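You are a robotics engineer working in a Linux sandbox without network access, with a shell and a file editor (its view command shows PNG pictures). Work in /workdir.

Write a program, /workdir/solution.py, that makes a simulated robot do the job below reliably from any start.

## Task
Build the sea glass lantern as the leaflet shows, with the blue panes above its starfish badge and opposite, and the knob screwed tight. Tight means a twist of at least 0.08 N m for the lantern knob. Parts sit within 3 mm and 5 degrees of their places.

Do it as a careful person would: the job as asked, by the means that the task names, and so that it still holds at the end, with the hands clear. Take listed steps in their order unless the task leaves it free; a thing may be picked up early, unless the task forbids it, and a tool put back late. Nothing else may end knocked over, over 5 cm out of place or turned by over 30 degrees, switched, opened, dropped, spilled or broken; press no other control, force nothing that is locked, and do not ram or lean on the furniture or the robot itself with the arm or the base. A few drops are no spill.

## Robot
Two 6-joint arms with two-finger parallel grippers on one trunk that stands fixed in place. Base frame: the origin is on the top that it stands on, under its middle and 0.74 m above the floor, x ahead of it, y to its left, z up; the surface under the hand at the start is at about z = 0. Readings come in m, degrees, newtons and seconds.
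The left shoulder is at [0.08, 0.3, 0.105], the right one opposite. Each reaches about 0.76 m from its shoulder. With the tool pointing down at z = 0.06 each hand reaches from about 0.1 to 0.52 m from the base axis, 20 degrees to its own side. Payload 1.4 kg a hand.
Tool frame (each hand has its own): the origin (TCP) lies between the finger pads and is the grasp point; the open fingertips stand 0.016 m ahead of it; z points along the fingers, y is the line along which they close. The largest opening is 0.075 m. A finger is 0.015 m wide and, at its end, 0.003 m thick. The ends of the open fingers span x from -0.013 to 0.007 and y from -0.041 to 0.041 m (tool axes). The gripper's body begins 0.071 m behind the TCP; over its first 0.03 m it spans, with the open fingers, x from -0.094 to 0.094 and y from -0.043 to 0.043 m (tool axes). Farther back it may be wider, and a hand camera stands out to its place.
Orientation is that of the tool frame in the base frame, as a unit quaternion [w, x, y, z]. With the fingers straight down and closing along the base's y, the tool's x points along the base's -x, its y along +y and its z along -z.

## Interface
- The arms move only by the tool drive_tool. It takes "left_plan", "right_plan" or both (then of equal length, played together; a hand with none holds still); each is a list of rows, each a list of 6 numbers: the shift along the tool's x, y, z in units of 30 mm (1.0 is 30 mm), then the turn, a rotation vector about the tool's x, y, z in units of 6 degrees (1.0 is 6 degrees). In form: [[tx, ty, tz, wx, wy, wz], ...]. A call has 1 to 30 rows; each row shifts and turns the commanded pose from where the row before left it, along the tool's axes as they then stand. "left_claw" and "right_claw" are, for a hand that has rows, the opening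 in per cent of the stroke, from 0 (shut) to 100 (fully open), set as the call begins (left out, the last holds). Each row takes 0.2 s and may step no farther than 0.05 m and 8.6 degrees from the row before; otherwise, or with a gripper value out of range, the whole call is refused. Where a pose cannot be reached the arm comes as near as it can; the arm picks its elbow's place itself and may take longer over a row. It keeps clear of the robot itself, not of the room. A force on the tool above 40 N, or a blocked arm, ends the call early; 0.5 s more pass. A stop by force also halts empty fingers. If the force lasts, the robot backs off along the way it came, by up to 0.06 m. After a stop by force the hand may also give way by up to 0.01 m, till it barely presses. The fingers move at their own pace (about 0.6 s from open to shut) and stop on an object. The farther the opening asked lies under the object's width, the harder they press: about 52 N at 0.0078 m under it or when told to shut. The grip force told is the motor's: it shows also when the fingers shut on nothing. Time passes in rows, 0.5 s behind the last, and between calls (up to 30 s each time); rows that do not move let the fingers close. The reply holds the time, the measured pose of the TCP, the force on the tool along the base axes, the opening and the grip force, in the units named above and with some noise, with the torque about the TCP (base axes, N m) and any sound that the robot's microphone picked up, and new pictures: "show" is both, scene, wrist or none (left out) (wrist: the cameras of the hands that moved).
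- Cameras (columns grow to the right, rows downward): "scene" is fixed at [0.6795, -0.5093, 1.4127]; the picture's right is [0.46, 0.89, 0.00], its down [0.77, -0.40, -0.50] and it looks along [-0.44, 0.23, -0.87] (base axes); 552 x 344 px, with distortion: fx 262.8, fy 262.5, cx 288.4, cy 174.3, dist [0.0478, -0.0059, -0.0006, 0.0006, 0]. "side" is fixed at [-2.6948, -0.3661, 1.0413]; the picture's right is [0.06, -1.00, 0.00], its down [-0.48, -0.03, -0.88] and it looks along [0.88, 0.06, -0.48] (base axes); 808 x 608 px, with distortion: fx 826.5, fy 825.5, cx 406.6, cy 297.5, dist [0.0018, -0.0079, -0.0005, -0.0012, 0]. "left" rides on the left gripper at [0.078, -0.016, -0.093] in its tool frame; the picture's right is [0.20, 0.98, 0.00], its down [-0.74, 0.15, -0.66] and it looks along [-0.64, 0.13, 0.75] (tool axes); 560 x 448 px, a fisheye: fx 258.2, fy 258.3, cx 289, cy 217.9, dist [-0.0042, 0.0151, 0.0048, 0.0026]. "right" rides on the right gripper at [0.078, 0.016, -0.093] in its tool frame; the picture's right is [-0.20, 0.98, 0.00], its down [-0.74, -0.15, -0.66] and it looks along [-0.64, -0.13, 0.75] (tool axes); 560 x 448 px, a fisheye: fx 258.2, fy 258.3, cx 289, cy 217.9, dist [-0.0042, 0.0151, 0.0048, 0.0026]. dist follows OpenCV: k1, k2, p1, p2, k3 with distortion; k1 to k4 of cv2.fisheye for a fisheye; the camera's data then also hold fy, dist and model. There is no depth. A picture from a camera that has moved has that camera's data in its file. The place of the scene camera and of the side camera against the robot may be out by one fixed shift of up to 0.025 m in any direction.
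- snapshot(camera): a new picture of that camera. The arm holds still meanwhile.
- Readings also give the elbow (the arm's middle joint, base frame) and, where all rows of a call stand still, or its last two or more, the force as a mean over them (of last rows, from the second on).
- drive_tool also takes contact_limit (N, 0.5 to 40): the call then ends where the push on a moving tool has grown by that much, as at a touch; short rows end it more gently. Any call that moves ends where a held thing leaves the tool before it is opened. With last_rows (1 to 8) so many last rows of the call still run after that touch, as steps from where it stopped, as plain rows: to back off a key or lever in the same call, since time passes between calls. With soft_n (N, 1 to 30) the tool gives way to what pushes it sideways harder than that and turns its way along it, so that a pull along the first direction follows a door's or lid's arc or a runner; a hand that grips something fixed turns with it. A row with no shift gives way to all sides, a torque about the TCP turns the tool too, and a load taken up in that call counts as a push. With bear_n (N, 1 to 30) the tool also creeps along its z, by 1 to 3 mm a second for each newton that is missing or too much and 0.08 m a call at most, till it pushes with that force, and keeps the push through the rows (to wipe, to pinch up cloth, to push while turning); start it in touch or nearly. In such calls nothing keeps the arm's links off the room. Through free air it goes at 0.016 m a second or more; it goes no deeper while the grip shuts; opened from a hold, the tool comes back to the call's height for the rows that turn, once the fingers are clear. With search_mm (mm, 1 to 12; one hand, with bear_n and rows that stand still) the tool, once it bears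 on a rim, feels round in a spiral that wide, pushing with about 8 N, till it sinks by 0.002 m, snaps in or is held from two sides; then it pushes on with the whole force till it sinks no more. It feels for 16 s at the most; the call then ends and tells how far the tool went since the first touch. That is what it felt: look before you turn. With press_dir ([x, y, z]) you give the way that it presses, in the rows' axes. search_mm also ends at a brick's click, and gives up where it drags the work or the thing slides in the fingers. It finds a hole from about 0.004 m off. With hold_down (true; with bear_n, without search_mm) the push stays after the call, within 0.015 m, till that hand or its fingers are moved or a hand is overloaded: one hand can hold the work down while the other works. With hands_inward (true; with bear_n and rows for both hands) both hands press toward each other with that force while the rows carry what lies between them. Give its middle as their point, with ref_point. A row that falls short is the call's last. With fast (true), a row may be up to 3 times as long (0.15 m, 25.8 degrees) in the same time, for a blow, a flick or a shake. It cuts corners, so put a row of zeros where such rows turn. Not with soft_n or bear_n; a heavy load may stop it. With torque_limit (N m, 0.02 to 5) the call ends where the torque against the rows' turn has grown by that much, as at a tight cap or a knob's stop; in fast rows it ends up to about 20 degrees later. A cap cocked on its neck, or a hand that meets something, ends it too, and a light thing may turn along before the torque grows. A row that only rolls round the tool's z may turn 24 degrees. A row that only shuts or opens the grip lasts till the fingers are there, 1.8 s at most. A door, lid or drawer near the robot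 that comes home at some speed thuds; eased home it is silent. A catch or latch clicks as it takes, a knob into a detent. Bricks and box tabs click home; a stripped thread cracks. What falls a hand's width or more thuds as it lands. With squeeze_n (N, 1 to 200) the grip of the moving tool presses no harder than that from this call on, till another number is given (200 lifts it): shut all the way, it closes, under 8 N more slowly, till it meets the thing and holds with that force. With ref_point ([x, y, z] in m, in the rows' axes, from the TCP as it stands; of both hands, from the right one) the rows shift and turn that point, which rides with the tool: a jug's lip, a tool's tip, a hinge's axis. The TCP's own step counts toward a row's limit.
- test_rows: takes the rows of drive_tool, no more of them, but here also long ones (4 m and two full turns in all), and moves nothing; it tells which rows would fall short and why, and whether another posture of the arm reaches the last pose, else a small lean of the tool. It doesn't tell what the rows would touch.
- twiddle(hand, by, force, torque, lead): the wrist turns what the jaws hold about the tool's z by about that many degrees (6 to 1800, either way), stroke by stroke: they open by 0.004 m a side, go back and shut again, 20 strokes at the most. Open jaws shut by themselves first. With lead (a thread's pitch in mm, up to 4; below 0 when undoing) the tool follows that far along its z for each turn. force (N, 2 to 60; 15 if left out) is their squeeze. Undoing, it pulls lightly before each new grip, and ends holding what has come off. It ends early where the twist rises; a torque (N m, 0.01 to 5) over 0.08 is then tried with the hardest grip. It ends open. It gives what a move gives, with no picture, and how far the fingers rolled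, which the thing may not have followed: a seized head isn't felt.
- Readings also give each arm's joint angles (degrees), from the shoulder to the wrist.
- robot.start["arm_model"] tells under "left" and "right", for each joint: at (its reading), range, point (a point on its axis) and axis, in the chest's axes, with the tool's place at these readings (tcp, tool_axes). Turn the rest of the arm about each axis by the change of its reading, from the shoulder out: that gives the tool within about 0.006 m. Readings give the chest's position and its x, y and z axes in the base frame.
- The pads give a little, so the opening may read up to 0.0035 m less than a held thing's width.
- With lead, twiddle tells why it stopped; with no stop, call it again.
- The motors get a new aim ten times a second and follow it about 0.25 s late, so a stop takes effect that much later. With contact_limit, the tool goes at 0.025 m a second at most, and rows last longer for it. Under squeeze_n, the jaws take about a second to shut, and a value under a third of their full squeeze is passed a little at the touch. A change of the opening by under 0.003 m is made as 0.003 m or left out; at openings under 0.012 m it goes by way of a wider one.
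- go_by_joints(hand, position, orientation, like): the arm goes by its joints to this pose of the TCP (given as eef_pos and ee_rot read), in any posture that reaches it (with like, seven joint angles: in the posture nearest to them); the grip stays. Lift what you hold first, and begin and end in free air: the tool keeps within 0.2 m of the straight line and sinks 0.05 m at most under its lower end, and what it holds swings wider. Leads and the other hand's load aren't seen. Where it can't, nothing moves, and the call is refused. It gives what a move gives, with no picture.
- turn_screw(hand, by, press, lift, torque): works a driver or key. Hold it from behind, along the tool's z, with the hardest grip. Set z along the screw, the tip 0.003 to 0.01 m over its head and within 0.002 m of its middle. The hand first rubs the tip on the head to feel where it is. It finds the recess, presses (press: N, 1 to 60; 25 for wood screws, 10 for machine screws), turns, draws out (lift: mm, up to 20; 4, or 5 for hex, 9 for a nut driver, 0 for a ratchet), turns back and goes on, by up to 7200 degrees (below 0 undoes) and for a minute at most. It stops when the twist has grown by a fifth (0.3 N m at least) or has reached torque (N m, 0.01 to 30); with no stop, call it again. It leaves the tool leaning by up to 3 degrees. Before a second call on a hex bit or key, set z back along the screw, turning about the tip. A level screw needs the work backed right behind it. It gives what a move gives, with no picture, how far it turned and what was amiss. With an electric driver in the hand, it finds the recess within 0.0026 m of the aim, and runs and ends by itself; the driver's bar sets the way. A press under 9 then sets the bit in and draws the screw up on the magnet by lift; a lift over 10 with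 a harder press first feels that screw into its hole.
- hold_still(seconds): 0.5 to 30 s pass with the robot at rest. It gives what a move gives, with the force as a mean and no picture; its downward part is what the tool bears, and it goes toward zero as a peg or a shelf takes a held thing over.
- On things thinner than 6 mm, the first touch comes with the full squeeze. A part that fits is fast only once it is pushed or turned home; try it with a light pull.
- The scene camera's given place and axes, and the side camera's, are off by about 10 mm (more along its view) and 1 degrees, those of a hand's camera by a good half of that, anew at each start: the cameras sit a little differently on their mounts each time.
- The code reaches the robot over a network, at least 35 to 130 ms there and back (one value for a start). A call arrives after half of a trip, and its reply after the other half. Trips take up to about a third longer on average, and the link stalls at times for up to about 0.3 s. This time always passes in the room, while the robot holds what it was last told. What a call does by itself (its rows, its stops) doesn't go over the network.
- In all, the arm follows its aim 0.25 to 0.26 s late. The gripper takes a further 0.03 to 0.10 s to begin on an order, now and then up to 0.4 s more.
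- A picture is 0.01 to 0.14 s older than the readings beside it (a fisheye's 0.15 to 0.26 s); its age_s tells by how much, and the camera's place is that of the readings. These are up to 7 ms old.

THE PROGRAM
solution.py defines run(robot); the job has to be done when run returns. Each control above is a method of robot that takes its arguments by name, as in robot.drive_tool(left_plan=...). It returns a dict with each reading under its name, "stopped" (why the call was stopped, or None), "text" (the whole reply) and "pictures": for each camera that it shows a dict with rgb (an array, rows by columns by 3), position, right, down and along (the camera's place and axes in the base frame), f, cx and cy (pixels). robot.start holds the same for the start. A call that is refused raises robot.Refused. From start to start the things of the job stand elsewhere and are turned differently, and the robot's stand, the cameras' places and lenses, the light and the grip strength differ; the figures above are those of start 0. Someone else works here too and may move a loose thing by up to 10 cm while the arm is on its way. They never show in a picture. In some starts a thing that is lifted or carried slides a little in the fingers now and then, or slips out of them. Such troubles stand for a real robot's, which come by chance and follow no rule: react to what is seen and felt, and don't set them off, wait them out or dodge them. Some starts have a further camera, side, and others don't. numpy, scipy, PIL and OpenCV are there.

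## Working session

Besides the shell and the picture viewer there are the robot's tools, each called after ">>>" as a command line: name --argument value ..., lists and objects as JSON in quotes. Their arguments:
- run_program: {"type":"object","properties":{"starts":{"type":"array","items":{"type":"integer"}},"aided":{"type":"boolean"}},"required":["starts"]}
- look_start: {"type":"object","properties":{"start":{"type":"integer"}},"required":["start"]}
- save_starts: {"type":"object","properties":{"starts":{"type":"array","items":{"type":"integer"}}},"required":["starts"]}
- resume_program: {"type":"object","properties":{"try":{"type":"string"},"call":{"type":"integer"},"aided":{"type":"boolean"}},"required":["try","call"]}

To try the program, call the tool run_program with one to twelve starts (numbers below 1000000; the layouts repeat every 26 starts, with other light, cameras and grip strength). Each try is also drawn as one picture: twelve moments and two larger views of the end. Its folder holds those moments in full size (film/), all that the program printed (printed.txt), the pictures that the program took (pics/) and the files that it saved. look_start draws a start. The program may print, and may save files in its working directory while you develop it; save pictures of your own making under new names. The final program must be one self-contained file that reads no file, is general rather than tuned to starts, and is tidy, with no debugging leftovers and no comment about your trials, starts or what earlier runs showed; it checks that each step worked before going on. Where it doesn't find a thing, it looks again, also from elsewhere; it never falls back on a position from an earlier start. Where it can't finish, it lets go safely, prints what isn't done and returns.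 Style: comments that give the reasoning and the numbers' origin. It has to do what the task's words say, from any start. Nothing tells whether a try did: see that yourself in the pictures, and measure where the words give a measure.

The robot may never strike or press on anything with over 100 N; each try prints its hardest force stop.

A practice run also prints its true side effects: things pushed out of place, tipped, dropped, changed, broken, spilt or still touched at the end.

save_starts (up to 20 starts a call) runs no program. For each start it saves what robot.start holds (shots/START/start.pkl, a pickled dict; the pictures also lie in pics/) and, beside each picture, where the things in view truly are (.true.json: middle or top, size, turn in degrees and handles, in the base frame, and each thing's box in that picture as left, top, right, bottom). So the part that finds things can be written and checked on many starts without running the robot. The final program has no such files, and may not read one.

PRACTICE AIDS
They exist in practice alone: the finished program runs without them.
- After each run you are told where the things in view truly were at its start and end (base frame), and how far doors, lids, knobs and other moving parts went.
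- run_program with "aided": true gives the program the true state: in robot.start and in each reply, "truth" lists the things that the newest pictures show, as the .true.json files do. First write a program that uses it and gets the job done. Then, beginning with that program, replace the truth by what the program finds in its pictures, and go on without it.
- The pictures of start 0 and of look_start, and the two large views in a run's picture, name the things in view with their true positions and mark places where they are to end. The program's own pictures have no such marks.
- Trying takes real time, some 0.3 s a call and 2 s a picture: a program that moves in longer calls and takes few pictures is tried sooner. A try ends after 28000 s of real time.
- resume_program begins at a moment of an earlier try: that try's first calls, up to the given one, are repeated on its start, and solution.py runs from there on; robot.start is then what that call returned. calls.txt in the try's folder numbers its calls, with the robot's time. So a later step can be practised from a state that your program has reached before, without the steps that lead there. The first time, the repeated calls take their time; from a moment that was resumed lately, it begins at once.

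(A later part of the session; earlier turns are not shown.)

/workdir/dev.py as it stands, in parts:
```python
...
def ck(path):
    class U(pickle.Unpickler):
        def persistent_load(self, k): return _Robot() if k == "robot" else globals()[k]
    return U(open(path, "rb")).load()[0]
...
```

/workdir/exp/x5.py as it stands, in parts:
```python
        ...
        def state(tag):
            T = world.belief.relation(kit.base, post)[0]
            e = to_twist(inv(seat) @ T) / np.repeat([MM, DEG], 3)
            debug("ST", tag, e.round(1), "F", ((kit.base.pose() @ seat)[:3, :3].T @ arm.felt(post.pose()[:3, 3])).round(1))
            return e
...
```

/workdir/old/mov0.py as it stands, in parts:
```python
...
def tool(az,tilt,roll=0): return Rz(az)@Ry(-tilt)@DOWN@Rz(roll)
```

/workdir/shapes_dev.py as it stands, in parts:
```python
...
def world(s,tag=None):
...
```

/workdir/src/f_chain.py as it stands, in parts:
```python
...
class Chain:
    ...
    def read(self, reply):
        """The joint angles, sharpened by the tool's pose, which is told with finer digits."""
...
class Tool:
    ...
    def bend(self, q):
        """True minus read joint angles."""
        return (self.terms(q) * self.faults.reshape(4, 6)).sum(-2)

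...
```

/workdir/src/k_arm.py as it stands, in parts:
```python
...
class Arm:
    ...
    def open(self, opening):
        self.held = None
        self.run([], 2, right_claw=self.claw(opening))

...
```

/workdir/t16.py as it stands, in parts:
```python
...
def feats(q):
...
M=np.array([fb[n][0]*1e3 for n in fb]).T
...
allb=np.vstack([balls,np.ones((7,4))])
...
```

```bash
cd /workdir; cat >> t16.py <<'E'
print('-----')
job=ck('runs/021_start30/ck_1.pkl');tool=job.world.tool
S=np.loadtxt('runs/021_start30/state.txt')
for k in (20,23,38,41,55,58,75,89,107,108):
    q=S[S[:,0]==k][0][2:8]
    f=feats(np.array([q,q+tool.bend(q)]))
    print(k,{n:((f[n][0]*1e3).round(),(allb[f[n][1][1],:3]*1e3).round()) for n in f})
M2=np.minimum(M[:,1],M[:,2]+5)
sel=M[:,3]>10
print(np.sort(M2[sel]).round()[::-1][:40],sel.sum())
E
python t16.py | sed -n '/-----/,$p'
```

```text
-----
20 {'foot': (array([106.,  93.]), array([-100.,   55.,  -56.])), 'sh': (array([83., 73.]), array([-100.,   47.,  -90.])), 'up': (array([84., 73.]), array([-100.,   47.,  -90.])), 'mast': (array([16., 28.]), array([  7., -56., -40.]))}
23 {'foot': (array([104.,  91.]), array([-100.,   55.,  -56.])), 'sh': (array([82., 72.]), array([-100.,   47.,  -90.])), 'up': (array([83., 73.]), array([-100.,   47.,  -90.])), 'mast': (array([19., 26.]), array([  7., -59., -63.]))}
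38 {'foot': (array([104.,  91.]), array([-100.,   55.,  -56.])), 'sh': (array([81., 71.]), array([-100.,   47.,  -90.])), 'up': (array([82., 71.]), array([-100.,   47.,  -90.])), 'mast': (array([16., 28.]), array([  7., -56., -40.]))}
41 {'foot': (array([103.,  90.]), array([-100.,   55.,  -56.])), 'sh': (array([81., 71.]), array([-100.,   47.,  -90.])), 'up': (array([82., 71.]), array([-100.,   47.,  -90.])), 'mast': (array([16., 25.]), array([  7., -56., -40.]))}
55 {'foot': (array([100.,  88.]), array([-100.,   55.,  -56.])), 'sh': (array([76., 68.]), array([-49.,  56., -63.])), 'up': (array([83., 72.]), array([-100.,   47.,  -90.])), 'mast': (array([24., 34.]), array([  3., -39.,  16.]))}
58 {'foot': (array([99., 87.]), array([-100.,   55.,  -56.])), 'sh': (array([79., 70.]), array([-49.,  56., -63.])), 'up': (array([82., 72.]), array([-100.,   47.,  -90.])), 'mast': (array([20., 31.]), array([  7., -40.,  10.]))}
75 {'foot': (array([98., 85.]), array([-100.,   55.,  -56.])), 'sh': (array([77., 69.]), array([-49.,  56., -63.])), 'up': (array([80., 70.]), array([-100.,   47.,  -90.])), 'mast': (array([22., 33.]), array([  7., -39.,  13.]))}
89 {'foot': (array([94., 82.]), array([-100.,   55.,  -56.])), 'sh': (array([72., 64.]), array([-49.,  56., -63.])), 'up': (array([77., 67.]), array([-100.,   47.,  -90.])), 'mast': (array([28., 37.]), array([  7., -39.,  16.]))}
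107 {'foot': (array([137., 127.]), array([  7., -59., -63.])), 'sh': (array([107.,  96.]), array([  7., -59., -63.])), 'up': (array([109., 100.]), array([  7., -47., -90.])), 'mast': (array([15., 25.]), array([-52.,  52., -42.]))}
108 {'foot': (array([142., 132.]), array([  7., -59., -63.])), 'sh': (array([113., 103.]), array([  7., -47., -90.])), 'up': (array([115., 106.]), array([  7., -47., -90.])), 'mast': (array([13., 20.]), array([-49.,  56., -63.]))}
[189.  87.  84.  80.  76.  75.  66.  59.  57.  57.  55.  54.  48.  48.  44.  44.  44.  44.  44.  43.  41.  41.  41.  40.  40.  39.  39.  38.  38.  37.  37.  37.  37.  37.  37.  36.  36.
  34.  34.  34.] 99
```

```bash
cd /workdir/runs/021_start36; grep -v "^  seed" log.txt | grep -v "^   L" | grep -v sync=1 | grep -v "^  #" | cut -c1-130 | sed -n '1,400p' | awk '{printf "%s\n",$0}' | head -230
```

```text
blueness [0.01 0.99 0.01 0.99]
===== candle holder
refind candle holder moved 1.3 tilt 1
choose candle holder cost 1.8 tilt 0 height 24 goal 1 [ 0.   -0.    1.    0.39 -0.17  0.03]
grip miss [-1.03 -1.48  0.86]
in hand [-1.13 -0.18  0.61 -0.29 -0.24  0.01] opening 0.0491
TROUBLE the candle holder slipped out of the fingers
refind candle holder moved 115.4 tilt 22
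refind base moved 0.3 tilt 0
choose candle holder cost 7.5 tilt 20 height 29 goal 1 [ 0.    0.    1.    0.39 -0.17  0.03]
TROUBLE the candle holder is not where it was
refind candle holder moved 9.4 tilt 13
refind base moved 0.1 tilt 0
choose candle holder cost 5.9 tilt 0 height 28 goal 1 [ 0.    0.    1.    0.39 -0.17  0.03]
grip miss [ 0.41 -0.56 -0.3 ]
in hand [ 0.77 -0.14  0.82 -0.04 -0.69 -0.17] opening 0.0491
ST arrive [-0.7 -1.1 24.8] [ 2.9 -1.6 -0. ] sd [0.3 0.2 0.3]
TRIAL [0. 0.]
ST hover [-1.3 -0.2 13.2] [ 1.2 -0.4  0.1] sd [0.2 0.2 0.2]
ST nudge 8 [0.4 2.5 7. ] [ 0.5 -0.3  0. ] sd [0.4 0.3 0.4]
ST nudge 8 [0.6 0.2 6.4] [ 0.3 -0.1 -0.2] sd [0.4 0.3 0.4]
ST nudge 4 [ 0.3 -0.1  4.4] [ 0.3 -0.2 -0.1] sd [0.5 0.3 0.5]
ST nudge 0 [1.2 0.6 1.9] [ 0.1 -0.2 -0.1] sd [0.5 0.3 0.5]
ST down -1 [-0.2  0.1 -0.5] [ 0.3 -0.2 -0. ] sd [0.2 0.2 0.2]
ST left [-0.5 -0.2 -0.2] [-0.  -0.2  0. ] sd [0.4 0.2 0.5]
CHECKPOINT 1 call 67
===== candle
refind candle moved 1.1 tilt 2
choose candle cost 0.5 tilt 0 height 39 goal 1 [-0.    0.    1.    0.39 -0.17  0.03]
grip miss [ 0.11  0.9  -0.08]
in hand [ 1.91 -0.34  0.2  -0.05 -0.79  0.18] opening 0.037
ST arrive [-2.4  0.1 39.7] [ 0.4 -2.8 -0.1] sd [0.3 0.3 0.4]
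TRIAL [0. 0.]
ST hover [ 1.6  0.7 27.3] [ 0.2 -1.6 -0. ] sd [0.2 0.2 0.3]
ST nudge 21 [-0.4 -0.5 20.7] [ 0.1 -0.4 -0.2] sd [0.3 0.3 0.4]
ST nudge 17 [-0.1  0.4 17.2] [ 0.1  0.  -0.1] sd [0.4 0.3 0.4]
ST nudge 13 [ 0.8 -0.7 13.2] [ 0.1  0.5 -0.3] sd [0.4 0.3 0.5]
ST down -1 [0.2 0.3 0. ] [-0.1 -0.1 -0. ] sd [0.2 0.2 0.3]
ST left [-1.   0.3 -0.5] [0.3 0.5 0. ] sd [0.5 0.3 0.5]
CHECKPOINT 2 call 86
===== post
choose post cost 7.6 tilt 62 height 80 goal 1 [ 0.    0.    1.    0.46 -0.17  0.01]
grip miss [ 0.58 -0.18 -2.92]
in hand [ 0.24  0.54  0.46  0.33 -0.62  0.01] opening 0.0172
ST arrive [-0.1  1.1 35.4] [ 2.8 -1.8 -0.4] sd [0.7 0.2 0.2]
TRIAL [0. 0.]
ST hover [ 0.5  1.4 24.4] [ 1.2 -0.9 -0. ] sd [0.6 0.2 0.2]
ST nudge 19 [ 2.   0.1 20.2] [ 0.8 -0.6 -0.3] sd [0.6 0.3 0.3]
ST nudge 19 [-0.   0.  19.5] [ 0.7 -0.5 -0.1] sd [0.7 0.3 0.4]
ST nudge 15 [ 0.1  1.1 16.4] [ 0.5 -0.2  0. ] sd [0.7 0.4 0.5]
ST nudge 11 [-0.4  1.7 13.3] [0.4 0.2 0.2] sd [0.7 0.4 0.5]
ST down -1 [0.4 1.5 1.4] [0.6 0.1 0. ] sd [0.6 0.2 0.2]
ST left [0.1 0.3 0.1] [0.1 0.  0. ] sd [0.9 0.3 0.2]
CHECKPOINT 3 call 103
===== post
choose post cost 8.1 tilt 52 height 101 goal 1 [ 0.    0.    1.    0.39 -0.1   0.01]
grip miss [ 0.76 -0.34 -2.62]
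in hand [ 1.76 -0.68  0.74 -0.7  -0.7  -0.07] opening 0.0172
ST arrive [ 2.9 -1.4 34.5] [ 2.6 -1.3 -0.7] sd [0.4 0.2 0.2]
TRIAL [0. 0.]
ST hover [ 0.5  0.9 24. ] [ 0.8 -0.5 -0. ] sd [0.4 0.2 0.2]
ST nudge 19 [ 0.1  1.6 21.8] [ 0.4 -0.3  0.1] sd [0.5 0.2 0.4]
ST nudge 19 [ 0.5 -1.4 18.3] [-0.1 -0.1 -0.2] sd [0.5 0.3 0.4]
ST nudge 19 [-0.4  0.6 18.9] [ 0.  -0.1  0. ] sd [0.5 0.3 0.5]
ST nudge 19 [ 0.5  0.3 20.1] [ 0.1 -0.2 -0.1] sd [0.5 0.4 0.5]
ST nudge 15 [ 0.1 -0.3 16. ] [-0.4 -0.1 -0.1] sd [0.6 0.4 0.6]
ST nudge 11 [ 0.5  0.7 11.1] [-1.   0.1 -0.1] sd [0.6 0.4 0.6]
ST down -1 [0.6 2.8 6.9] [ 0.5 -0.1 -0.3] sd [0.4 0.2 0.1]
ST left [ 0.1 -0.6  0.1] [-0.5  0.1 -0.1] sd [1.  0.3 0.2]
CHECKPOINT 4 call 122
===== post
choose post cost 5.5 tilt 38 height 73 goal 1 [ 0.    0.    1.    0.39 -0.24  0.01]
TROUBLE the arm cannot go straight there
refind post board moved 0.3 tilt 0
refind post moved 2.2 tilt 6
refind base moved 2.2 tilt 0
choose post cost 6.5 tilt 40 height 83 goal 1 [ 0.    0.    1.    0.39 -0.24  0.01]
grip miss [-4.01  0.2  -2.64]
TROUBLE the arm cannot go straight there
ST arrive [ 4.8 -1.8 35.1] [ 0.5 -2.8 -0.2] sd [0.6 0.5 0.4]
ST arrive [ 0.8  1.  38.3] [ 1.3 -1.6 -0.2] sd [0.5 0.3 0.3]
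TRIAL [0. 0.]
ST hover [ 0.4  0.5 24.3] [ 0.6 -0.5  0. ] sd [0.4 0.3 0.3]
ST nudge 18 [ 0.2  1.  19.1] [ 0.4 -0.2 -0. ] sd [0.5 0.3 0.4]
ST nudge 18 [ 1.4  0.5 18. ] [ 0.4 -0.1 -0.2] sd [0.5 0.4 0.5]
ST nudge 18 [-0.9 -0.4 15.2] [ 0.1  0.3 -0.1] sd [0.5 0.4 0.5]
ST nudge 18 [-1.5 -0.4 16.4] [ 0.1  0.2 -0.1] sd [0.5 0.4 0.6]
ST nudge 14 [-0.3  0.6 15.3] [ 0.3  0.1 -0. ] sd [0.6 0.5 0.6]
ST nudge 10 [ 3.1  1.8 16. ] [ 0.6 -0.3 -0.1] sd [0.6 0.5 0.7]
TRIAL [0. 0.]
ST hover [-1.4 -0.3 20.2] [ 0.1 -0.1 -0.1] sd [0.4 0.3 0.3]
ST nudge 18 [-2.4 -2.9 16.4] [-0.2  0.4 -0.3] sd [0.5 0.4 0.4]
ST nudge 18 [ 3.7  3.4 23.4] [ 0.7 -0.7 -0.1] sd [0.6 0.6 0.7]
TRIAL [1.25 0.  ]
ST hover [ 0.4 -0.6 18.8] [-0.  -0.   0.1] sd [0.4 0.3 0.3]
ST nudge 18 [-1.1 -0.9 16.6] [-0.2  0.3  0.1] sd [0.5 0.3 0.3]
ST nudge 18 [ 5.   2.4 25.1] [ 0.7 -0.9  0. ] sd [0.5 0.5 0.5]
TRIAL [-1.25  0.  ]
ST hover [-2.  -1.6 20.4] [-0.  -0.1 -0. ] sd [0.4 0.3 0.3]
ST nudge 18 [-3.4 -1.5 18.2] [-0.2  0.2  0.1] sd [0.5 0.3 0.4]
ST nudge 18 [-1.1  0.6 20.3] [ 0.1 -0.2  0.2] sd [0.5 0.4 0.5]
ST nudge 18 [-0.1  1.1 19.5] [ 0.2 -0.2  0.2] sd [0.5 0.4 0.5]
ST nudge 18 [-2.1 -0.9 13.6] [-0.1  0.4  0.1] sd [0.6 0.5 0.6]
ST nudge 14 [ 3.6  3.9 19.4] [ 0.7 -0.6  0. ] sd [0.7 0.6 0.8]
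TRIAL [0.   1.25]
ST hover [ 0.4  0.  23.1] [ 0.2 -0.4 -0.1] sd [0.4 0.3 0.3]
ST nudge 18 [ 0.2  0.1 20.1] [-0.1 -0.2 -0. ] sd [0.5 0.3 0.4]
ST nudge 18 [-1.6  0.4 15.5] [-0.5  0.3  0.2] sd [0.5 0.4 0.5]
ST nudge 18 [ 0.2  2.  19.7] [-0.1 -0.1  0.1] sd [0.6 0.5 0.6]
ST nudge 18 [-2.7 -0.9 12.2] [-0.7  0.7  0.1] sd [0.6 0.6 0.7]
ST nudge 14 [ 1.2  2.1 17.3] [-0.1 -0.   0. ] sd [0.7 0.6 0.8]
TRIAL [ 0.   -1.25]
ST hover [-2.2 -0.1 19.1] [0.2 0.1 0.6] sd [0.4 0.3 0.3]
ST nudge 18 [-1.9 -1.5 17.7] [0.1 0.3 0.4] sd [0.5 0.3 0.3]
ST nudge 18 [ 3.3  0.5 24. ] [ 0.8 -0.7  0.2] sd [0.5 0.4 0.5]
TRIAL [1.25 1.25]
ST hover [ 2.2 -0.5 25.6] [ 0.4 -0.6 -0.2] sd [0.4 0.3 0.3]
ST nudge 18 [ 2.6  1.3 18.8] [ 0.1 -0.3 -0.1] sd [0.5 0.4 0.5]
ST nudge 18 [ 0.3  0.6 16.5] [-0.2  0.1 -0. ] sd [0.5 0.4 0.6]
ST nudge 18 [ 1.9  2.1 20.7] [ 0.3 -0.4 -0. ] sd [0.5 0.5 0.6]
TRIAL [-1.25 -1.25]
ST hover [-2.2 -2.3 20.5] [ 0.   0.  -0.1] sd [0.4 0.3 0.2]
ST nudge 18 [-3.1 -2.7 19.1] [-0.   0.1 -0. ] sd [0.5 0.4 0.4]
ST nudge 18 [-0.3 -0.7 20.1] [ 0.3 -0.2 -0.1] sd [0.5 0.4 0.6]
ST nudge 18 [-2.  -1.6 16.8] [-0.   0.2 -0. ] sd [0.5 0.5 0.6]
ST nudge 18 [ 0.  -0.1 19.2] [ 0.3 -0.2 -0.1] sd [0.6 0.5 0.7]
ST nudge 14 [-1.3 -0.8 13.5] [-0.2  0.3 -0. ] sd [0.6 0.5 0.7]
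ST nudge 10 [-2.4 -1.8  8.8] [-0.3  0.8 -0.1] sd [0.6 0.6 0.8]
ST down -1 [-0.9 -0.1  0.7] [ 0.   0.4 -0. ] sd [0.4 0.3 0.2]
ST left [-1.3  0.8  0. ] [0.1 1.2 0.1] sd [0.7 0.4 0.3]
refind post board moved 0.1 tilt 0
refind post moved 1.7 tilt 2
refind base moved 0.6 tilt 0
choose post cost 6.4 tilt 42 height 83 goal 1 [ 0.    0.    1.    0.39 -0.24  0.01]
grip miss [ 0.67 -0.54 -1.3 ]
in hand [ 0.4  -0.67 -2.   -0.36 -0.18  0.17] opening 0.0172
ST arrive [ 1.  -0.3 37.9] [ 2.8 -3.  -0.6] sd [0.5 0.2 0.2]
TRIAL [0. 0.]
ST hover [ 0.5  2.1 25.1] [ 1.4 -1.   0. ] sd [0.5 0.2 0.2]
ST nudge 19 [ 0.2 -0.3 19.7] [ 0.8 -0.4 -0.2] sd [0.5 0.3 0.3]
ST nudge 15 [-0.6 -0.1 17.3] [ 0.5 -0.  -0.1] sd [0.5 0.3 0.3]
ST nudge 11 [-0.3  2.7 16.2] [ 0.6  1.1 -0.2] sd [0.6 0.5 0.5]
TRIAL [0. 0.]
ST hover [ 1.9  0.6 24.4] [ 0.8 -1.  -0.2] sd [0.4 0.2 0.1]
ST nudge 19 [-1.7 -0.5 18.6] [ 0.1 -0.3  0. ] sd [0.5 0.3 0.3]
ST nudge 19 [ 1.4  0.9 20.6] [ 0.3 -0.5 -0.2] sd [0.5 0.3 0.4]
ST nudge 19 [-1.3 -0.7 19.6] [ 0.2 -0.4 -0.1] sd [0.6 0.4 0.5]
ST nudge 19 [ 0.8 -0.3 18.2] [ 0.  -0.3 -0.2] sd [0.6 0.4 0.5]
ST nudge 15 [-0.7  0.4 16.2] [-0.4  0.1  0. ] sd [0.6 0.5 0.6]
ST nudge 11 [ 0.5 -0.3 10.2] [-1.1  0.7 -0.1] sd [0.6 0.5 0.6]
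ST down -1 [ 0.4 -0.4  0. ] [-0.2  0.  -0. ] sd [0.4 0.1 0.1]
ST left [ 0.  -0.8  0.6] [-0.7  0.2 -0.3] sd [1.  0.3 0.3]
CHECKPOINT 5 call 225
===== post
choose post cost 5.1 tilt 30 height 73 goal 1 [ 0.   -0.    1.    0.32 -0.17  0.01]
TROUBLE a move was refused (row 1 steps farther than a row can; nothing moved)
refind post board moved 3.3 tilt 2
refind post moved 0.1 tilt 0
refind base moved 0.1 tilt 0
choose post cost 5.6 tilt 36 height 73 goal 1 [ 0.   -0.    1.    0.32 -0.17  0.01]
grip miss [-0.74 -0.99 -1.73]
in hand [ 3.73 -0.72  2.75 -0.85 -1.42 -0.39] opening 0.0172
ST arrive [ 1.7  2.  40.1] [ 4.7 -2.1 -0.3] sd [0.4 0.2 0.2]
TRIAL [0. 0.]
ST hover [-1.4  1.  25.8] [ 1.5 -0.7  0.4] sd [0.4 0.2 0.2]
ST nudge 19 [-0.1  0.3 19.3] [ 0.2 -0.1  0. ] sd [0.5 0.3 0.4]
ST nudge 15 [ 0.9 -0.1 15.1] [-0.7  0.3 -0.1] sd [0.5 0.4 0.5]
ST nudge 11 [ 0.  -0.3 12.1] [-1.2  0.6 -0. ] sd [0.5 0.4 0.5]
ST down -1 [-0.  -0.3  1.9] [-0.1  0.1 -0. ] sd [0.4 0.2 0.2]
ST left [0.1 0.  0.2] [ 0.  -0.1 -0.1] sd [0.6 0.3 0.3]
CHECKPOINT 6 call 257
===== blue pane
choose blue pane cost 9.8 tilt 50 height 56 goal 1 [ 0.   -0.    1.    0.42 -0.14  0.03]
grip miss [-0.34 -0.66 -1.5 ]
in hand [ 1.88 -0.39  2.85 -0.11 -0.7  -0.04] opening 0.0034
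ST arrive [ -4.7  -1.  127.2] [ 4.7 -0.5  0.3] sd [0.5 0.2 0.3]
TRIAL [0. 0.]
ST hover [  0.3  -0.4 112.1] [ 2.3 -0.3  0.2] sd [0.4 0.2 0.2]
ST nudge 107 [ -1.4  -0.5 106.5] [ 1.1 -0.1  0.4] sd [0.5 0.3 0.4]
ST nudge 107 [ -0.3  -1.6 106.4] [ 1.  -0.1  0.3] sd [0.5 0.3 0.4]
ST nudge 107 [ -0.3  -1.5 106.4] [ 1.  -0.1  0.3] sd [0.5 0.3 0.4]
ST nudge 107 [  1.1   2.1 109.2] [ 1.7 -0.1  0.2] sd [0.5 0.4 0.5]
ST nudge 97 [-0.9 -0.7 95.7] [-0.8  0.2  0.4] sd [0.6 0.5 0.6]
ST nudge 97 [ 0.7 -0.7 96.8] [-0.6  0.2  0.2] sd [0.6 0.5 0.6]
ST nudge 97 [-0.3 -1.  97. ] [-0.7  0.2  0.3] sd [0.6 0.5 0.6]
ST nudge 97 [-0.3 -0.9 96.9] [-0.7  0.2  0.3] sd [0.6 0.5 0.6]
ST nudge 93 [-0.4 -0.  94.4] [-1.1  0.2  0.3] sd [0.6 0.5 0.6]
ST nudge 89 [ 0.4  1.1 88.6] [-2.   0.4  0.2] sd [0.6 0.6 0.7]
ST down 70 [ 0.6 -0.7 67.8] [-0.6  0.  -0.2] sd [0.4 0.1 0.2]
ST down 29 [ 0.4  0.7 29.2] [-0.3  0.1 -0.1] sd [0.4 0.1 0.2]
ST left [ 0. -0.  0.] [ 0.  0. -0.] sd [1.  1.  0.8]
CHECKPOINT 7 call 286
===== blue pane
choose blue pane cost 3.9 tilt 45 height 76 goal 1 [ 0.   -0.    1.    0.36 -0.21  0.03]
grip miss [ 0.26 -0.15  0.19]
in hand [ 0.01 -0.05  1.47  0.12 -0.13  0.12] opening 0.0034
ST arrive [ -4.4  -0.7 123.7] [ 5.8 -0.5  0.5] sd [0.3 0.2 0.4]
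TRIAL [0. 0.]
ST hover [ -0.8   0.1 112.4] [ 3.5 -0.4  0. ] sd [0.3 0.2 0.3]
ST nudge 107 [  0.2  -0.8 106.4] [ 2.4 -0.2 -0.2] sd [0.3 0.3 0.4]
ST nudge 107 [ -0.2   1.4 106.9] [ 2.4 -0.3 -0. ] sd [0.3 0.3 0.5]
ST nudge 107 [  0.3  -0.3 106.3] [ 2.3 -0.2 -0.2] sd [0.4 0.3 0.5]
ST nudge 97 [-0.8 -1.2 97.4] [ 0.6  0.2 -0. ] sd [0.4 0.4 0.5]
ST nudge 97 [-0.  -0.5 97. ] [ 0.5  0.2 -0.1] sd [0.4 0.4 0.6]
ST nudge 93 [ 0.5  0.9 93.3] [-0.2  0.4 -0.1] sd [0.4 0.5 0.6]
ST nudge 89 [-1.   0.1 88.9] [-1.1  0.5  0.1] sd [0.4 0.5 0.6]
ST down 70 [-0.1 -0.8 68.9] [-0.5  0.3 -0.1] sd [0.2 0.1 0.3]
ST down -1 [ 0.  -0.6  0. ] [-0.2 -0.1 -0. ] sd [0.2 0.1 0.3]
ST left [-0.1 -0.  -0.3] [0.4 0.1 0.3] sd [1.  1.  0.8]
CHECKPOINT 8 call 307
===== green pane
choose green pane cost 1.3 tilt 30 height 87 goal 1 [ 0.   -0.    1.    0.42 -0.21  0.03]
grip miss [-1.47  0.59 -0.55]
in hand [ 1.08  0.21 -0.52  0.27  0.29  0.17] opening 0.0034
ST arrive [ -0.7  -4.3 120.4] [ 3.6 -2.9  0. ] sd [0.5 0.2 0.9]
TRIAL [0. 0.]
ST hover [ -0.5  -0.9 110.4] [ 2.1 -1.6 -0.1] sd [0.4 0.2 0.8]
ST nudge 107 [  0.6   0.7 108.5] [ 1.8 -1.4 -0. ] sd [0.4 0.2 0.8]
ST nudge 107 [ -1.   -0.6 105.5] [ 1.4 -1.1  0. ] sd [0.4 0.3 0.8]
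ST nudge 107 [  1.5   1.8 107.8] [ 1.8 -1.4 -0. ] sd [0.5 0.4 0.9]
ST nudge 107 [ -0.6  -0.4 106.1] [ 1.4 -1.2  0.1] sd [0.5 0.4 0.9]
ST nudge 97 [-0.2 -0.8 97.5] [ 0.3 -0.4 -0. ] sd [0.6 0.4 0.9]
ST nudge 97 [ 1.4  2.1 98.9] [ 0.6 -0.6  0. ] sd [0.6 0.5 1. ]
ST nudge 97 [-0.8 -1.4 95.6] [ 0.1 -0.2 -0. ] sd [0.6 0.5 1. ]
ST nudge 97 [ 0.3  1.1 98.3] [ 0.4 -0.5  0.1] sd [0.6 0.5 1. ]
ST nudge 93 [-1.5 -1.7 92.4] [-0.4  0.1  0.1] sd [0.7 0.6 1. ]
ST nudge 89 [ 0.1 -0.5 89.2] [-0.7  0.4 -0. ] sd [0.7 0.6 1. ]
ST down 70 [-1.3 -1.2 68.7] [-0.7  0.2  0.1] sd [0.4 0.2 0.7]
ST down -1 [-0.4  0.1  6.9] [ 0.1 -0.3  0.1] sd [0.4 0.2 0.7]
ST left [ 0.2 -0.1  0.2] [-0.1  0.6  0.2] sd [1.  1.  0.8]
```

```bash
cd /workdir; grep -n "^   L\|^  #2[0-5] " runs/021_start30/log.txt | cut -c1-60 | sed -n '7,20p'; python -c "
import cv2,numpy as np
ims=[cv2.resize(cv2.imread('runs/021_start30/L%03d.jpg'%k),None,fx=.6,fy=.6,interpolation=cv2.INTER_AREA) for k in (7,8,9,10)]
f=[cv2.resize(cv2.imread('runs/021_start30/film/'+n)[60:260,200:450],(672,538),interpolation=cv2.INTER_CUBIC) for n in ('00_0s.png','04_104s.png')]
cv2.imwrite('/workdir/v/a.png',np.vstack([np.hstack(ims[:2]),np.hstack(ims[2:]),np.hstack(f)]))"
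```

```text
73:   L7  base 0.80(1.2) leafl 0.82 frame 0.98 board 0.44 pa
76:   L8  board 0.60 pane 0.94(4.3) pane 0.99 holde 1.00
88:   L9  board 0.66 pane 0.99(4.2) holde 0.91 candl 0.59
89:  #20 t62 rows 5  F [-1. -1.  1.] w 71.7/0 dq [ 0.1 -0.2 
90:   L10  board 0.53 pane 0.96 holde 0.85 candl 0.64
91:  #21 t64 rows 6  F [-6.  2. 25.] w 71.1/0 dq [-2.9 -1.6 
92:  #22 t64 rows 0 sync=1 F [-4.  1. 16.] w 71.4/0 dq [ 0.3
93:  #23 t66 rows 0 hold=1 F [-4.  1. 15.] w 71.4/0 dq [ 0.3
95:  #24 t67 rows 2 right_c=96.0 F [-4.  1. 15.] w 71.4/0 dq
96:  #25 t69 rows 8  F [ 1.  1. -2.] w 71.7/0 dq [ 0.1  0.3 
100:   L11  base 0.87 leafl 0.70 roof 0.87 frame 0.97 board 
103:   L12  leafl 0.97(3.8) frame 1.00(1.1) board 0.62 pane 
115:   L13  base 0.93 leafl 1.00(2.4) roof 0.80(1.4) frame 0
118:   L14  base 0.98 leafl 0.89(2.0) roof 0.84(1.6) board 0
```

View /workdir/v/a.png

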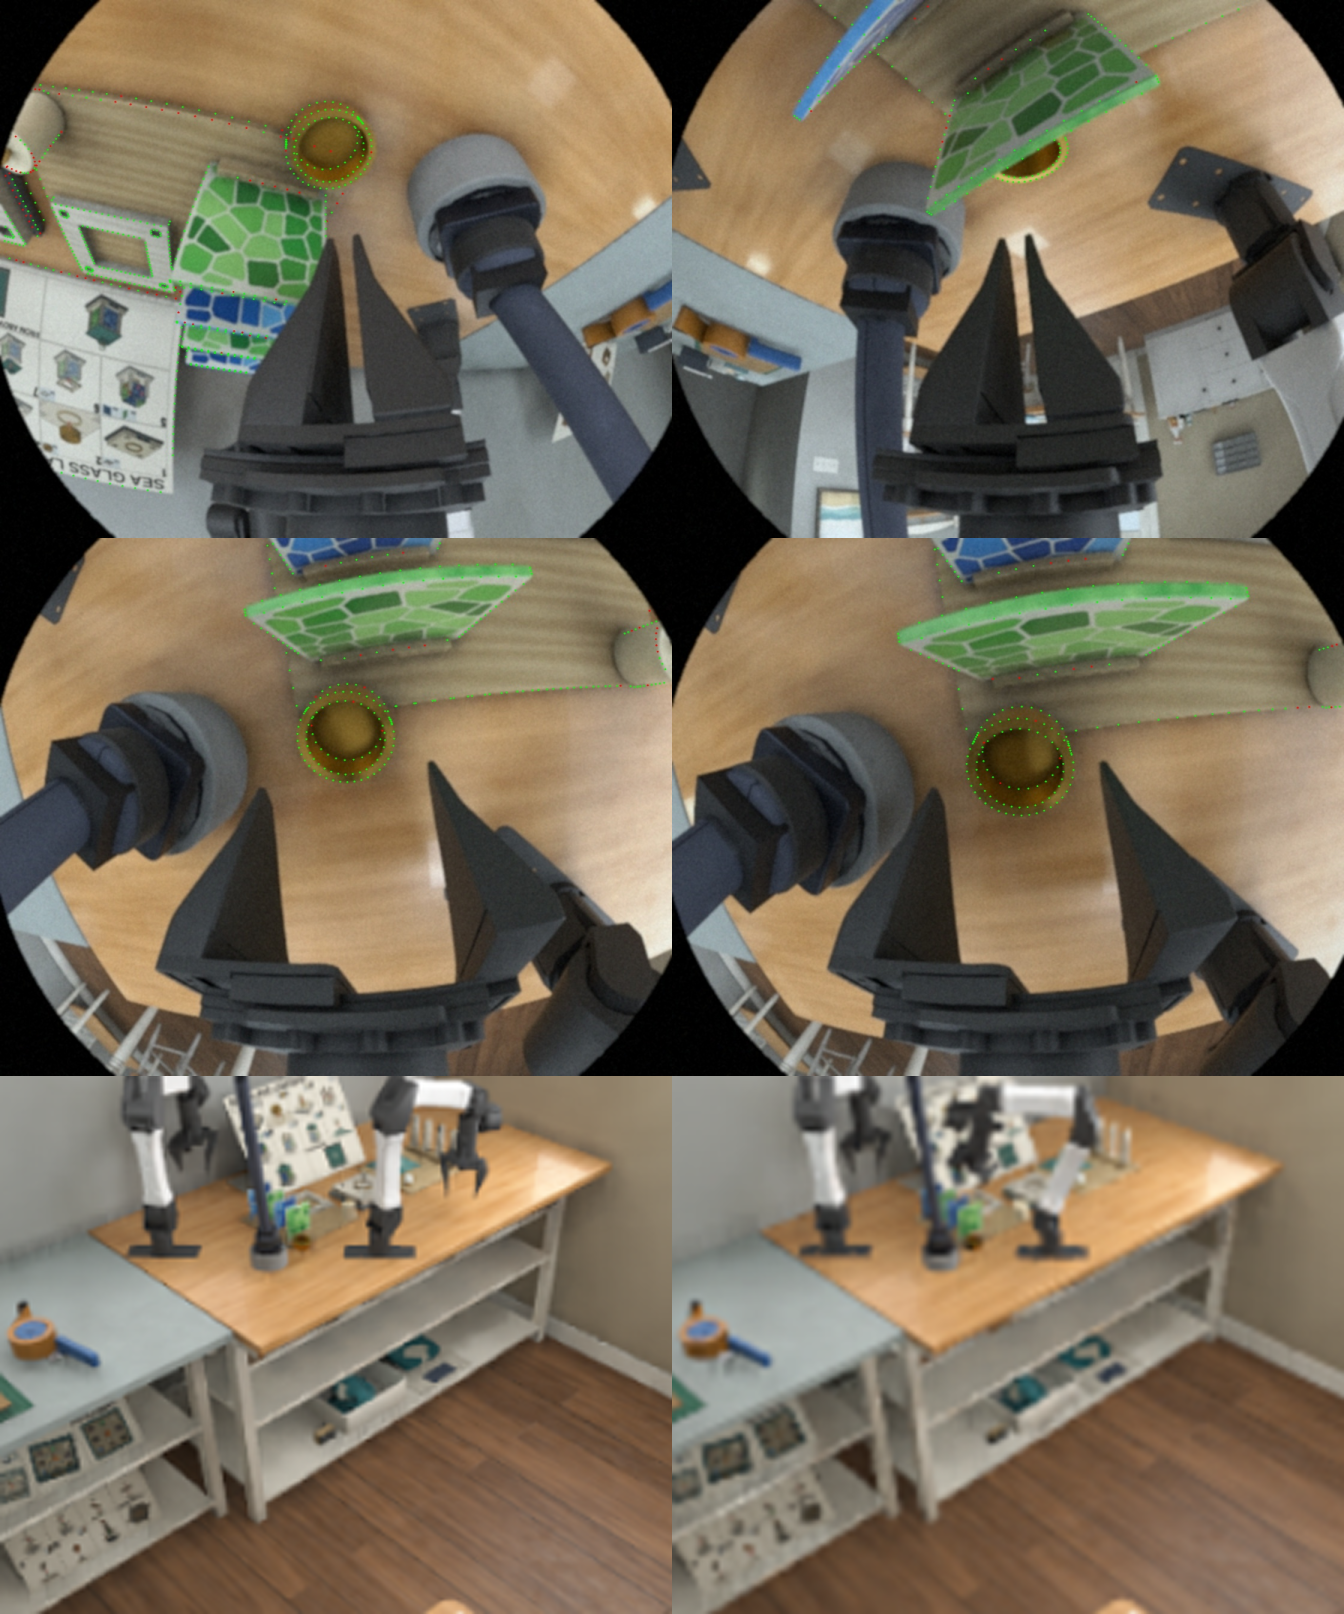

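```bash
cd /workdir; cat > t17.py <<'E'
import numpy as np,sys,re
np.set_printoptions(precision=2,suppress=True,linewidth=200,formatter={'float':lambda v:'%6.2f'%v})
run=sys.argv[1];a,b=int(sys.argv[2]),int(sys.argv[3])
S=np.loadtxt(run+'/state.txt');L=open(run+'/log.txt').read().split('\n')
tag={}
for i,l in enumerate(L):
    if l.startswith('  #'):
        k=int(l.split()[0][1:]);j=i+1
        if L[j].startswith('   L'): j+=1
        tag[k]=(l.split()[3],L[j][:42] if L[j].startswith('ST') else '')
for p,r in zip(S,S[1:]):
    if a<=r[0]<=b: print(int(r[0]),tag[int(r[0])][0].rjust(2),'daim',(r[8:11]-p[8:11]),'dq',(r[2:8]-p[2:8]),'err',r[2:5]-r[8:11],'F',r[14:17].round(),tag[int(r[0])][1])
E
python t17.py runs/021_start36 146 200
```

```text
146  0 daim [  0.00   0.00   0.00] dq [ -0.03  -0.62   1.62  -0.73   0.01  -0.02] err [  0.05   0.09   0.09] F [  7.00  -1.00   2.00] 
147  7 daim [  0.86  -6.00   4.96] dq [  0.74  -5.39   4.10  -3.52   2.43  -1.00] err [ -0.07   0.71  -0.78] F [  7.00  -1.00   1.00] ST arrive [ 4.8 -1.8 35.1] [ 0.5 -2.8 -0.2
148  0 daim [  0.00   0.00   0.00] dq [  0.00   0.00   0.00   0.00   0.00   0.00] err [ -0.07   0.71  -0.78] F [  7.00  -0.00   2.00] 
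149  4 daim [ -0.21   1.76  -3.50] dq [ -0.07   1.08  -3.02   2.89  -1.20   0.70] err [  0.07   0.02  -0.29] F [ -7.00   1.00  -2.00] ST arrive [ 0.8  1.  38.3] [ 1.3 -1.6 -0.2
150  7 daim [  0.02   1.60  -0.02] dq [ -0.10   1.36   0.24  -0.46  -0.10  -0.21] err [ -0.05  -0.22  -0.03] F [ -8.00   1.00  -3.00] ST hover [ 0.4  0.5 24.3] [ 0.6 -0.5  0. ]
151  7 daim [ -0.02   0.70  -0.25] dq [  0.03   0.54   0.04  -0.17  -0.01   0.10] err [  0.00  -0.37   0.27] F [ -0.00  -0.00   1.00] ST nudge 18 [ 0.2  1.  19.1] [ 0.4 -0.2 -0
152  4 daim [ -0.08   0.01   0.35] dq [ -0.11   0.29  -0.29   0.03   0.02   0.01] err [ -0.03  -0.09  -0.37] F [ -1.00   0.00   1.00] ST nudge 18 [ 1.4  0.5 18. ] [ 0.4 -0.1 -0
153  4 daim [  0.05  -0.50   0.41] dq [  0.07  -0.05   0.54   0.03  -0.00  -0.01] err [ -0.00   0.36  -0.24] F [  5.00   0.00   1.00] ST nudge 18 [-0.9 -0.4 15.2] [ 0.1  0.3 -0
154  5 daim [ -0.03  -0.19  -0.34] dq [  0.04  -0.12  -0.04   0.16   0.02   0.02] err [  0.07   0.42   0.06] F [  2.00  -0.00  -1.00] ST nudge 18 [-1.5 -0.4 16.4] [ 0.1  0.2 -0
155  5 daim [ -0.07   0.83  -0.54] dq [ -0.04  -0.02   0.38  -0.61  -0.10  -0.03] err [  0.09  -0.43   0.98] F [ -1.00   0.00  -2.00] ST nudge 14 [-0.3  0.6 15.3] [ 0.3  0.1 -0
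156  6 daim [ -0.06   0.68  -0.21] dq [ -0.11   0.47  -0.85  -0.09  -0.00  -0.00] err [  0.04  -0.64   0.35] F [ -8.00   1.00   0.00] ST nudge 10 [ 3.1  1.8 16. ] [ 0.6 -0.3 -0
157  6 daim [  0.26  -1.96   0.98] dq [  0.25  -0.75   0.16   0.92   0.37   0.02] err [  0.03   0.57  -0.48] F [  8.00  -1.00   1.00] ST hover [-1.4 -0.3 20.2] [ 0.1 -0.1 -0.1]
158  5 daim [ -0.13   0.77  -0.66] dq [ -0.17   0.06   0.54  -0.01  -0.03   0.02] err [ -0.01  -0.14   0.73] F [  7.00  -0.00   2.00] ST nudge 18 [-2.4 -2.9 16.4] [-0.2  0.4 -0
159  6 daim [  0.14   0.45  -0.99] dq [  0.12   1.13  -3.13   0.60  -0.01  -0.01] err [ -0.04   0.54  -1.41] F [ -9.00   1.00  -3.00] ST nudge 18 [ 3.7  3.4 23.4] [ 0.7 -0.7 -0
160  4 daim [ -0.16  -0.80   0.78] dq [ -0.16  -0.68   1.83  -0.47  -0.01  -0.38] err [ -0.03   0.66  -0.36] F [  9.00  -1.00   2.00] ST hover [ 0.4 -0.6 18.8] [-0.  -0.   0.1]
161  4 daim [ -0.00   0.54  -0.53] dq [  0.05   0.00   0.37  -0.03  -0.04   0.05] err [  0.02   0.12   0.54] F [  4.00  -0.00   0.00] ST nudge 18 [-1.1 -0.9 16.6] [-0.2  0.3  0
162  5 daim [ -0.08   0.26  -0.66] dq [ -0.10   0.17  -1.64  -0.04   0.02  -0.00] err [ -0.01   0.03  -0.44] F [ -6.00   1.00  -2.00] ST nudge 18 [ 5.   2.4 25.1] [ 0.7 -0.9  0
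163  5 daim [  0.26  -1.80   2.89] dq [  0.21  -1.14   2.69  -0.32   0.10   0.13] err [ -0.06   0.69  -0.64] F [ 10.00  -1.00   2.00] ST hover [-2.  -1.6 20.4] [-0.  -0.1 -0. ]
164  5 daim [  0.08   0.83  -0.73] dq [  0.06  -0.03   0.45  -0.15  -0.08  -0.05] err [ -0.07  -0.18   0.54] F [ -3.00  -0.00  -2.00] ST nudge 18 [-3.4 -1.5 18.2] [-0.2  0.2  0
165  5 daim [ -0.01   0.51  -0.77] dq [  0.04   0.25  -0.71  -0.07   0.01  -0.03] err [ -0.02  -0.43   0.60] F [  1.00  -0.00   2.00] ST nudge 18 [-1.1  0.6 20.3] [ 0.1 -0.2  0
166  5 daim [ -0.04   0.21   0.03] dq [ -0.06   0.27  -0.30  -0.04  -0.07  -0.01] err [ -0.03  -0.37   0.27] F [ -5.00   0.00  -1.00] ST nudge 18 [-0.1  1.1 19.5] [ 0.2 -0.2  0
167  5 daim [ -0.02  -0.33   0.57] dq [ -0.08  -0.02   1.11  -0.37  -0.09   0.06] err [ -0.10  -0.06   0.81] F [  8.00  -0.00   2.00] ST nudge 18 [-2.1 -0.9 13.6] [-0.1  0.4  0
168  4 daim [  0.02   0.41  -0.51] dq [  0.02   0.79  -2.26   0.25   0.01   0.07] err [ -0.09   0.32  -0.94] F [ -3.00  -0.00  -0.00] ST nudge 14 [ 3.6  3.9 19.4] [ 0.7 -0.6  0
169  5 daim [  0.03  -0.76  -0.15] dq [  0.12  -0.62   0.20   1.01   0.28   0.01] err [ -0.00   0.46  -0.59] F [ -2.00  -0.00  -2.00] ST hover [ 0.4  0.  23.1] [ 0.2 -0.4 -0.1]
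170  6 daim [  0.13   0.97  -0.50] dq [  0.04   0.50  -0.34   0.17   0.05  -0.04] err [ -0.09  -0.01  -0.43] F [ -6.00  -0.00  -2.00] ST nudge 18 [ 0.2  0.1 20.1] [-0.1 -0.2 -0
171  5 daim [  0.10   0.37  -0.24] dq [  0.13   0.54  -0.15   0.22  -0.00  -0.04] err [ -0.06   0.16  -0.35] F [  1.00  -0.00   0.00] ST nudge 18 [-1.6  0.4 15.5] [-0.5  0.3  0
172  5 daim [ -0.03  -0.01  -0.41] dq [ -0.01   0.20  -1.15   0.43  -0.03   0.05] err [ -0.04   0.36  -1.08] F [ -9.00   0.00  -3.00] ST nudge 18 [ 0.2  2.  19.7] [-0.1 -0.1  0
173  4 daim [ -0.05   0.12   0.28] dq [ -0.07  -0.12   1.60  -0.48  -0.04   0.02] err [ -0.06   0.13   0.24] F [  2.00   0.00  -0.00] ST nudge 18 [-2.7 -0.9 12.2] [-0.7  0.7  0
174  5 daim [  0.00   0.39  -1.12] dq [  0.00   0.48  -1.70   0.31   0.02   0.01] err [ -0.06   0.22  -0.35] F [ -6.00   0.00  -2.00] ST nudge 14 [ 1.2  2.1 17.3] [-0.1 -0.   0
175  5 daim [ -0.33  -2.59   3.47] dq [ -0.34  -2.31   3.62  -1.66  -0.57  -0.46] err [ -0.07   0.49  -0.21] F [  9.00   0.00   2.00] ST hover [-2.2 -0.1 19.1] [0.2 0.1 0.6] sd
176  5 daim [ -0.23   0.59  -0.57] dq [ -0.13  -0.01   0.29  -0.12   0.01   0.01] err [  0.03  -0.11   0.65] F [  4.00   0.00   0.00] ST nudge 18 [-1.9 -1.5 17.7] [0.1 0.3 0.4]
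177  4 daim [ -0.10   0.27  -0.49] dq [ -0.13   0.16  -1.29  -0.03   0.08   0.00] err [  0.00  -0.22  -0.15] F [ -3.00   1.00   0.00] ST nudge 18 [ 3.3  0.5 24. ] [ 0.8 -0.7  0
178  4 daim [  0.38   0.57  -1.51] dq [  0.30   0.61  -1.40   1.30   0.48   0.39] err [ -0.08  -0.18  -0.04] F [ -9.00   1.00  -3.00] ST hover [ 2.2 -0.5 25.6] [ 0.4 -0.6 -0.2]
179  7 daim [  0.19   1.01  -0.35] dq [  0.11   1.13  -0.67   0.01   0.01   0.01] err [ -0.16  -0.06  -0.36] F [ -8.00   0.00  -2.00] ST nudge 18 [ 2.6  1.3 18.8] [ 0.1 -0.3 -0
180  4 daim [  0.08  -0.34   0.48] dq [  0.09  -0.17   0.69  -0.08   0.03   0.01] err [ -0.15   0.11  -0.15] F [  6.00  -1.00   3.00] ST nudge 18 [ 0.3  0.6 16.5] [-0.2  0.1 -0
181  4 daim [ -0.00   0.01  -0.45] dq [  0.01  -0.32  -0.12  -0.22  -0.02   0.04] err [ -0.13  -0.22   0.18] F [ -1.00  -0.00  -1.00] ST nudge 18 [ 1.9  2.1 20.7] [ 0.3 -0.4 -0
182  5 daim [ -0.24  -2.55   3.70] dq [ -0.18  -1.55   2.50  -0.54  -0.09  -0.05] err [ -0.06   0.78  -1.02] F [  9.00  -0.00   2.00] ST hover [-2.2 -2.3 20.5] [ 0.   0.  -0.1]
183  5 daim [  0.02   0.82  -0.70] dq [  0.03  -0.29   0.80  -0.41   0.01   0.02] err [ -0.06  -0.33   0.48] F [  1.00  -0.00   1.00] ST nudge 18 [-3.1 -2.7 19.1] [-0.   0.1 -0
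184  5 daim [ -0.00   0.57  -0.72] dq [ -0.02   0.52  -0.98   0.03  -0.01   0.01] err [ -0.08  -0.38   0.22] F [ -7.00   0.00  -2.00] ST nudge 18 [-0.3 -0.7 20.1] [ 0.3 -0.2 -0
185  5 daim [  0.01   0.07   0.41] dq [  0.03   0.06   0.46  -0.02  -0.02  -0.03] err [ -0.07  -0.39   0.26] F [ -7.00   0.00  -2.00] ST nudge 18 [-2.  -1.6 16.8] [-0.   0.2 -0
186  4 daim [ -0.01  -0.01  -0.37] dq [  0.00   0.11  -0.55  -0.05   0.02   0.03] err [ -0.06  -0.28   0.08] F [ -7.00   1.00  -2.00] ST nudge 18 [ 0.  -0.1 19.2] [ 0.3 -0.2 -0
187  6 daim [ -0.01   0.37   0.46] dq [  0.03   0.67  -0.18   0.25   0.01  -0.01] err [ -0.02   0.03  -0.55] F [ -2.00  -0.00   0.00] ST nudge 14 [-1.3 -0.8 13.5] [-0.2  0.3 -0
188  5 daim [ -0.04   0.42  -0.28] dq [ -0.09   0.05   0.78  -0.36  -0.18   0.06] err [ -0.07  -0.34   0.50] F [ -0.00   0.00  -0.00] ST nudge 10 [-2.4 -1.8  8.8] [-0.3  0.8 -0
189  6 daim [  0.01  -1.81   5.53] dq [ -0.01  -0.81   3.67  -3.30  -0.00   0.02] err [ -0.08   0.66  -1.36] F [  4.00   0.00   2.00] ST down -1 [-0.9 -0.1  0.7] [ 0.   0.4 -0.
190  2 daim [  0.00   0.00   0.00] dq [ -0.03  -0.05   0.91  -1.10  -0.00  -0.01] err [ -0.11   0.61  -0.45] F [  5.00  -0.00   0.00] 
191  8 daim [  2.63  -6.99   1.79] dq [  2.48  -7.02   1.39   6.71   1.17   2.60] err [ -0.27   0.58  -0.84] F [  1.00  -1.00  -2.00] ST left [-1.3  0.8  0. ] [0.1 1.2 0.1] sd 
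192  0 daim [  0.00   0.00   0.00] dq [  0.12  -0.07   0.39   0.09   0.04   0.12] err [ -0.14   0.51  -0.45] F [  8.00   0.00   2.00] 
193 13 daim [ -7.62 -19.40   3.59] dq [ -7.31 -19.74   4.12  20.11 -39.03 -63.14] err [  0.17   0.17   0.09] F [  4.00  -1.00   2.00] 
194  0 daim [  0.00   0.00   0.00] dq [ -0.07   0.04  -0.09   0.12  -0.02  -0.08] err [  0.11   0.22  -0.01] F [ -2.00   1.00  -3.00] 
195 14 daim [ 33.51 -12.99  29.91] dq [ 33.34 -12.91  29.64 -16.65  53.26  80.91] err [ -0.06   0.29  -0.27] F [  4.00   2.00   2.00] 
196  0 daim [  0.00   0.00   0.00] dq [  0.14  -0.12   0.28  -0.08   0.07   0.08] err [  0.08   0.17   0.01] F [  4.00   2.00   3.00] 
197  9 daim [-22.85  16.37 -14.55] dq [-22.90  15.72 -13.76 -14.57 -11.71 -22.87] err [  0.03  -0.48   0.80] F [ -6.00  -0.00  -3.00] 
198  0 daim [  0.00   0.00   0.00] dq [ -0.05   0.14  -0.47  -0.02  -0.03  -0.04] err [ -0.02  -0.34   0.33] F [ -6.00   0.00  -3.00] 
199 13 daim [-21.62   2.68  -4.62] dq [-21.60   2.49  -4.21   3.68 -55.04 -63.11] err [  0.00  -0.52   0.73] F [ -5.00   3.00  -2.00] 
200  0 daim [  0.00   0.00   0.00] dq [  0.00   0.00  -0.02  -0.01   0.00   0.00] err [  0.01  -0.52   0.72] F [ -5.00   3.00  -2.00] 
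```

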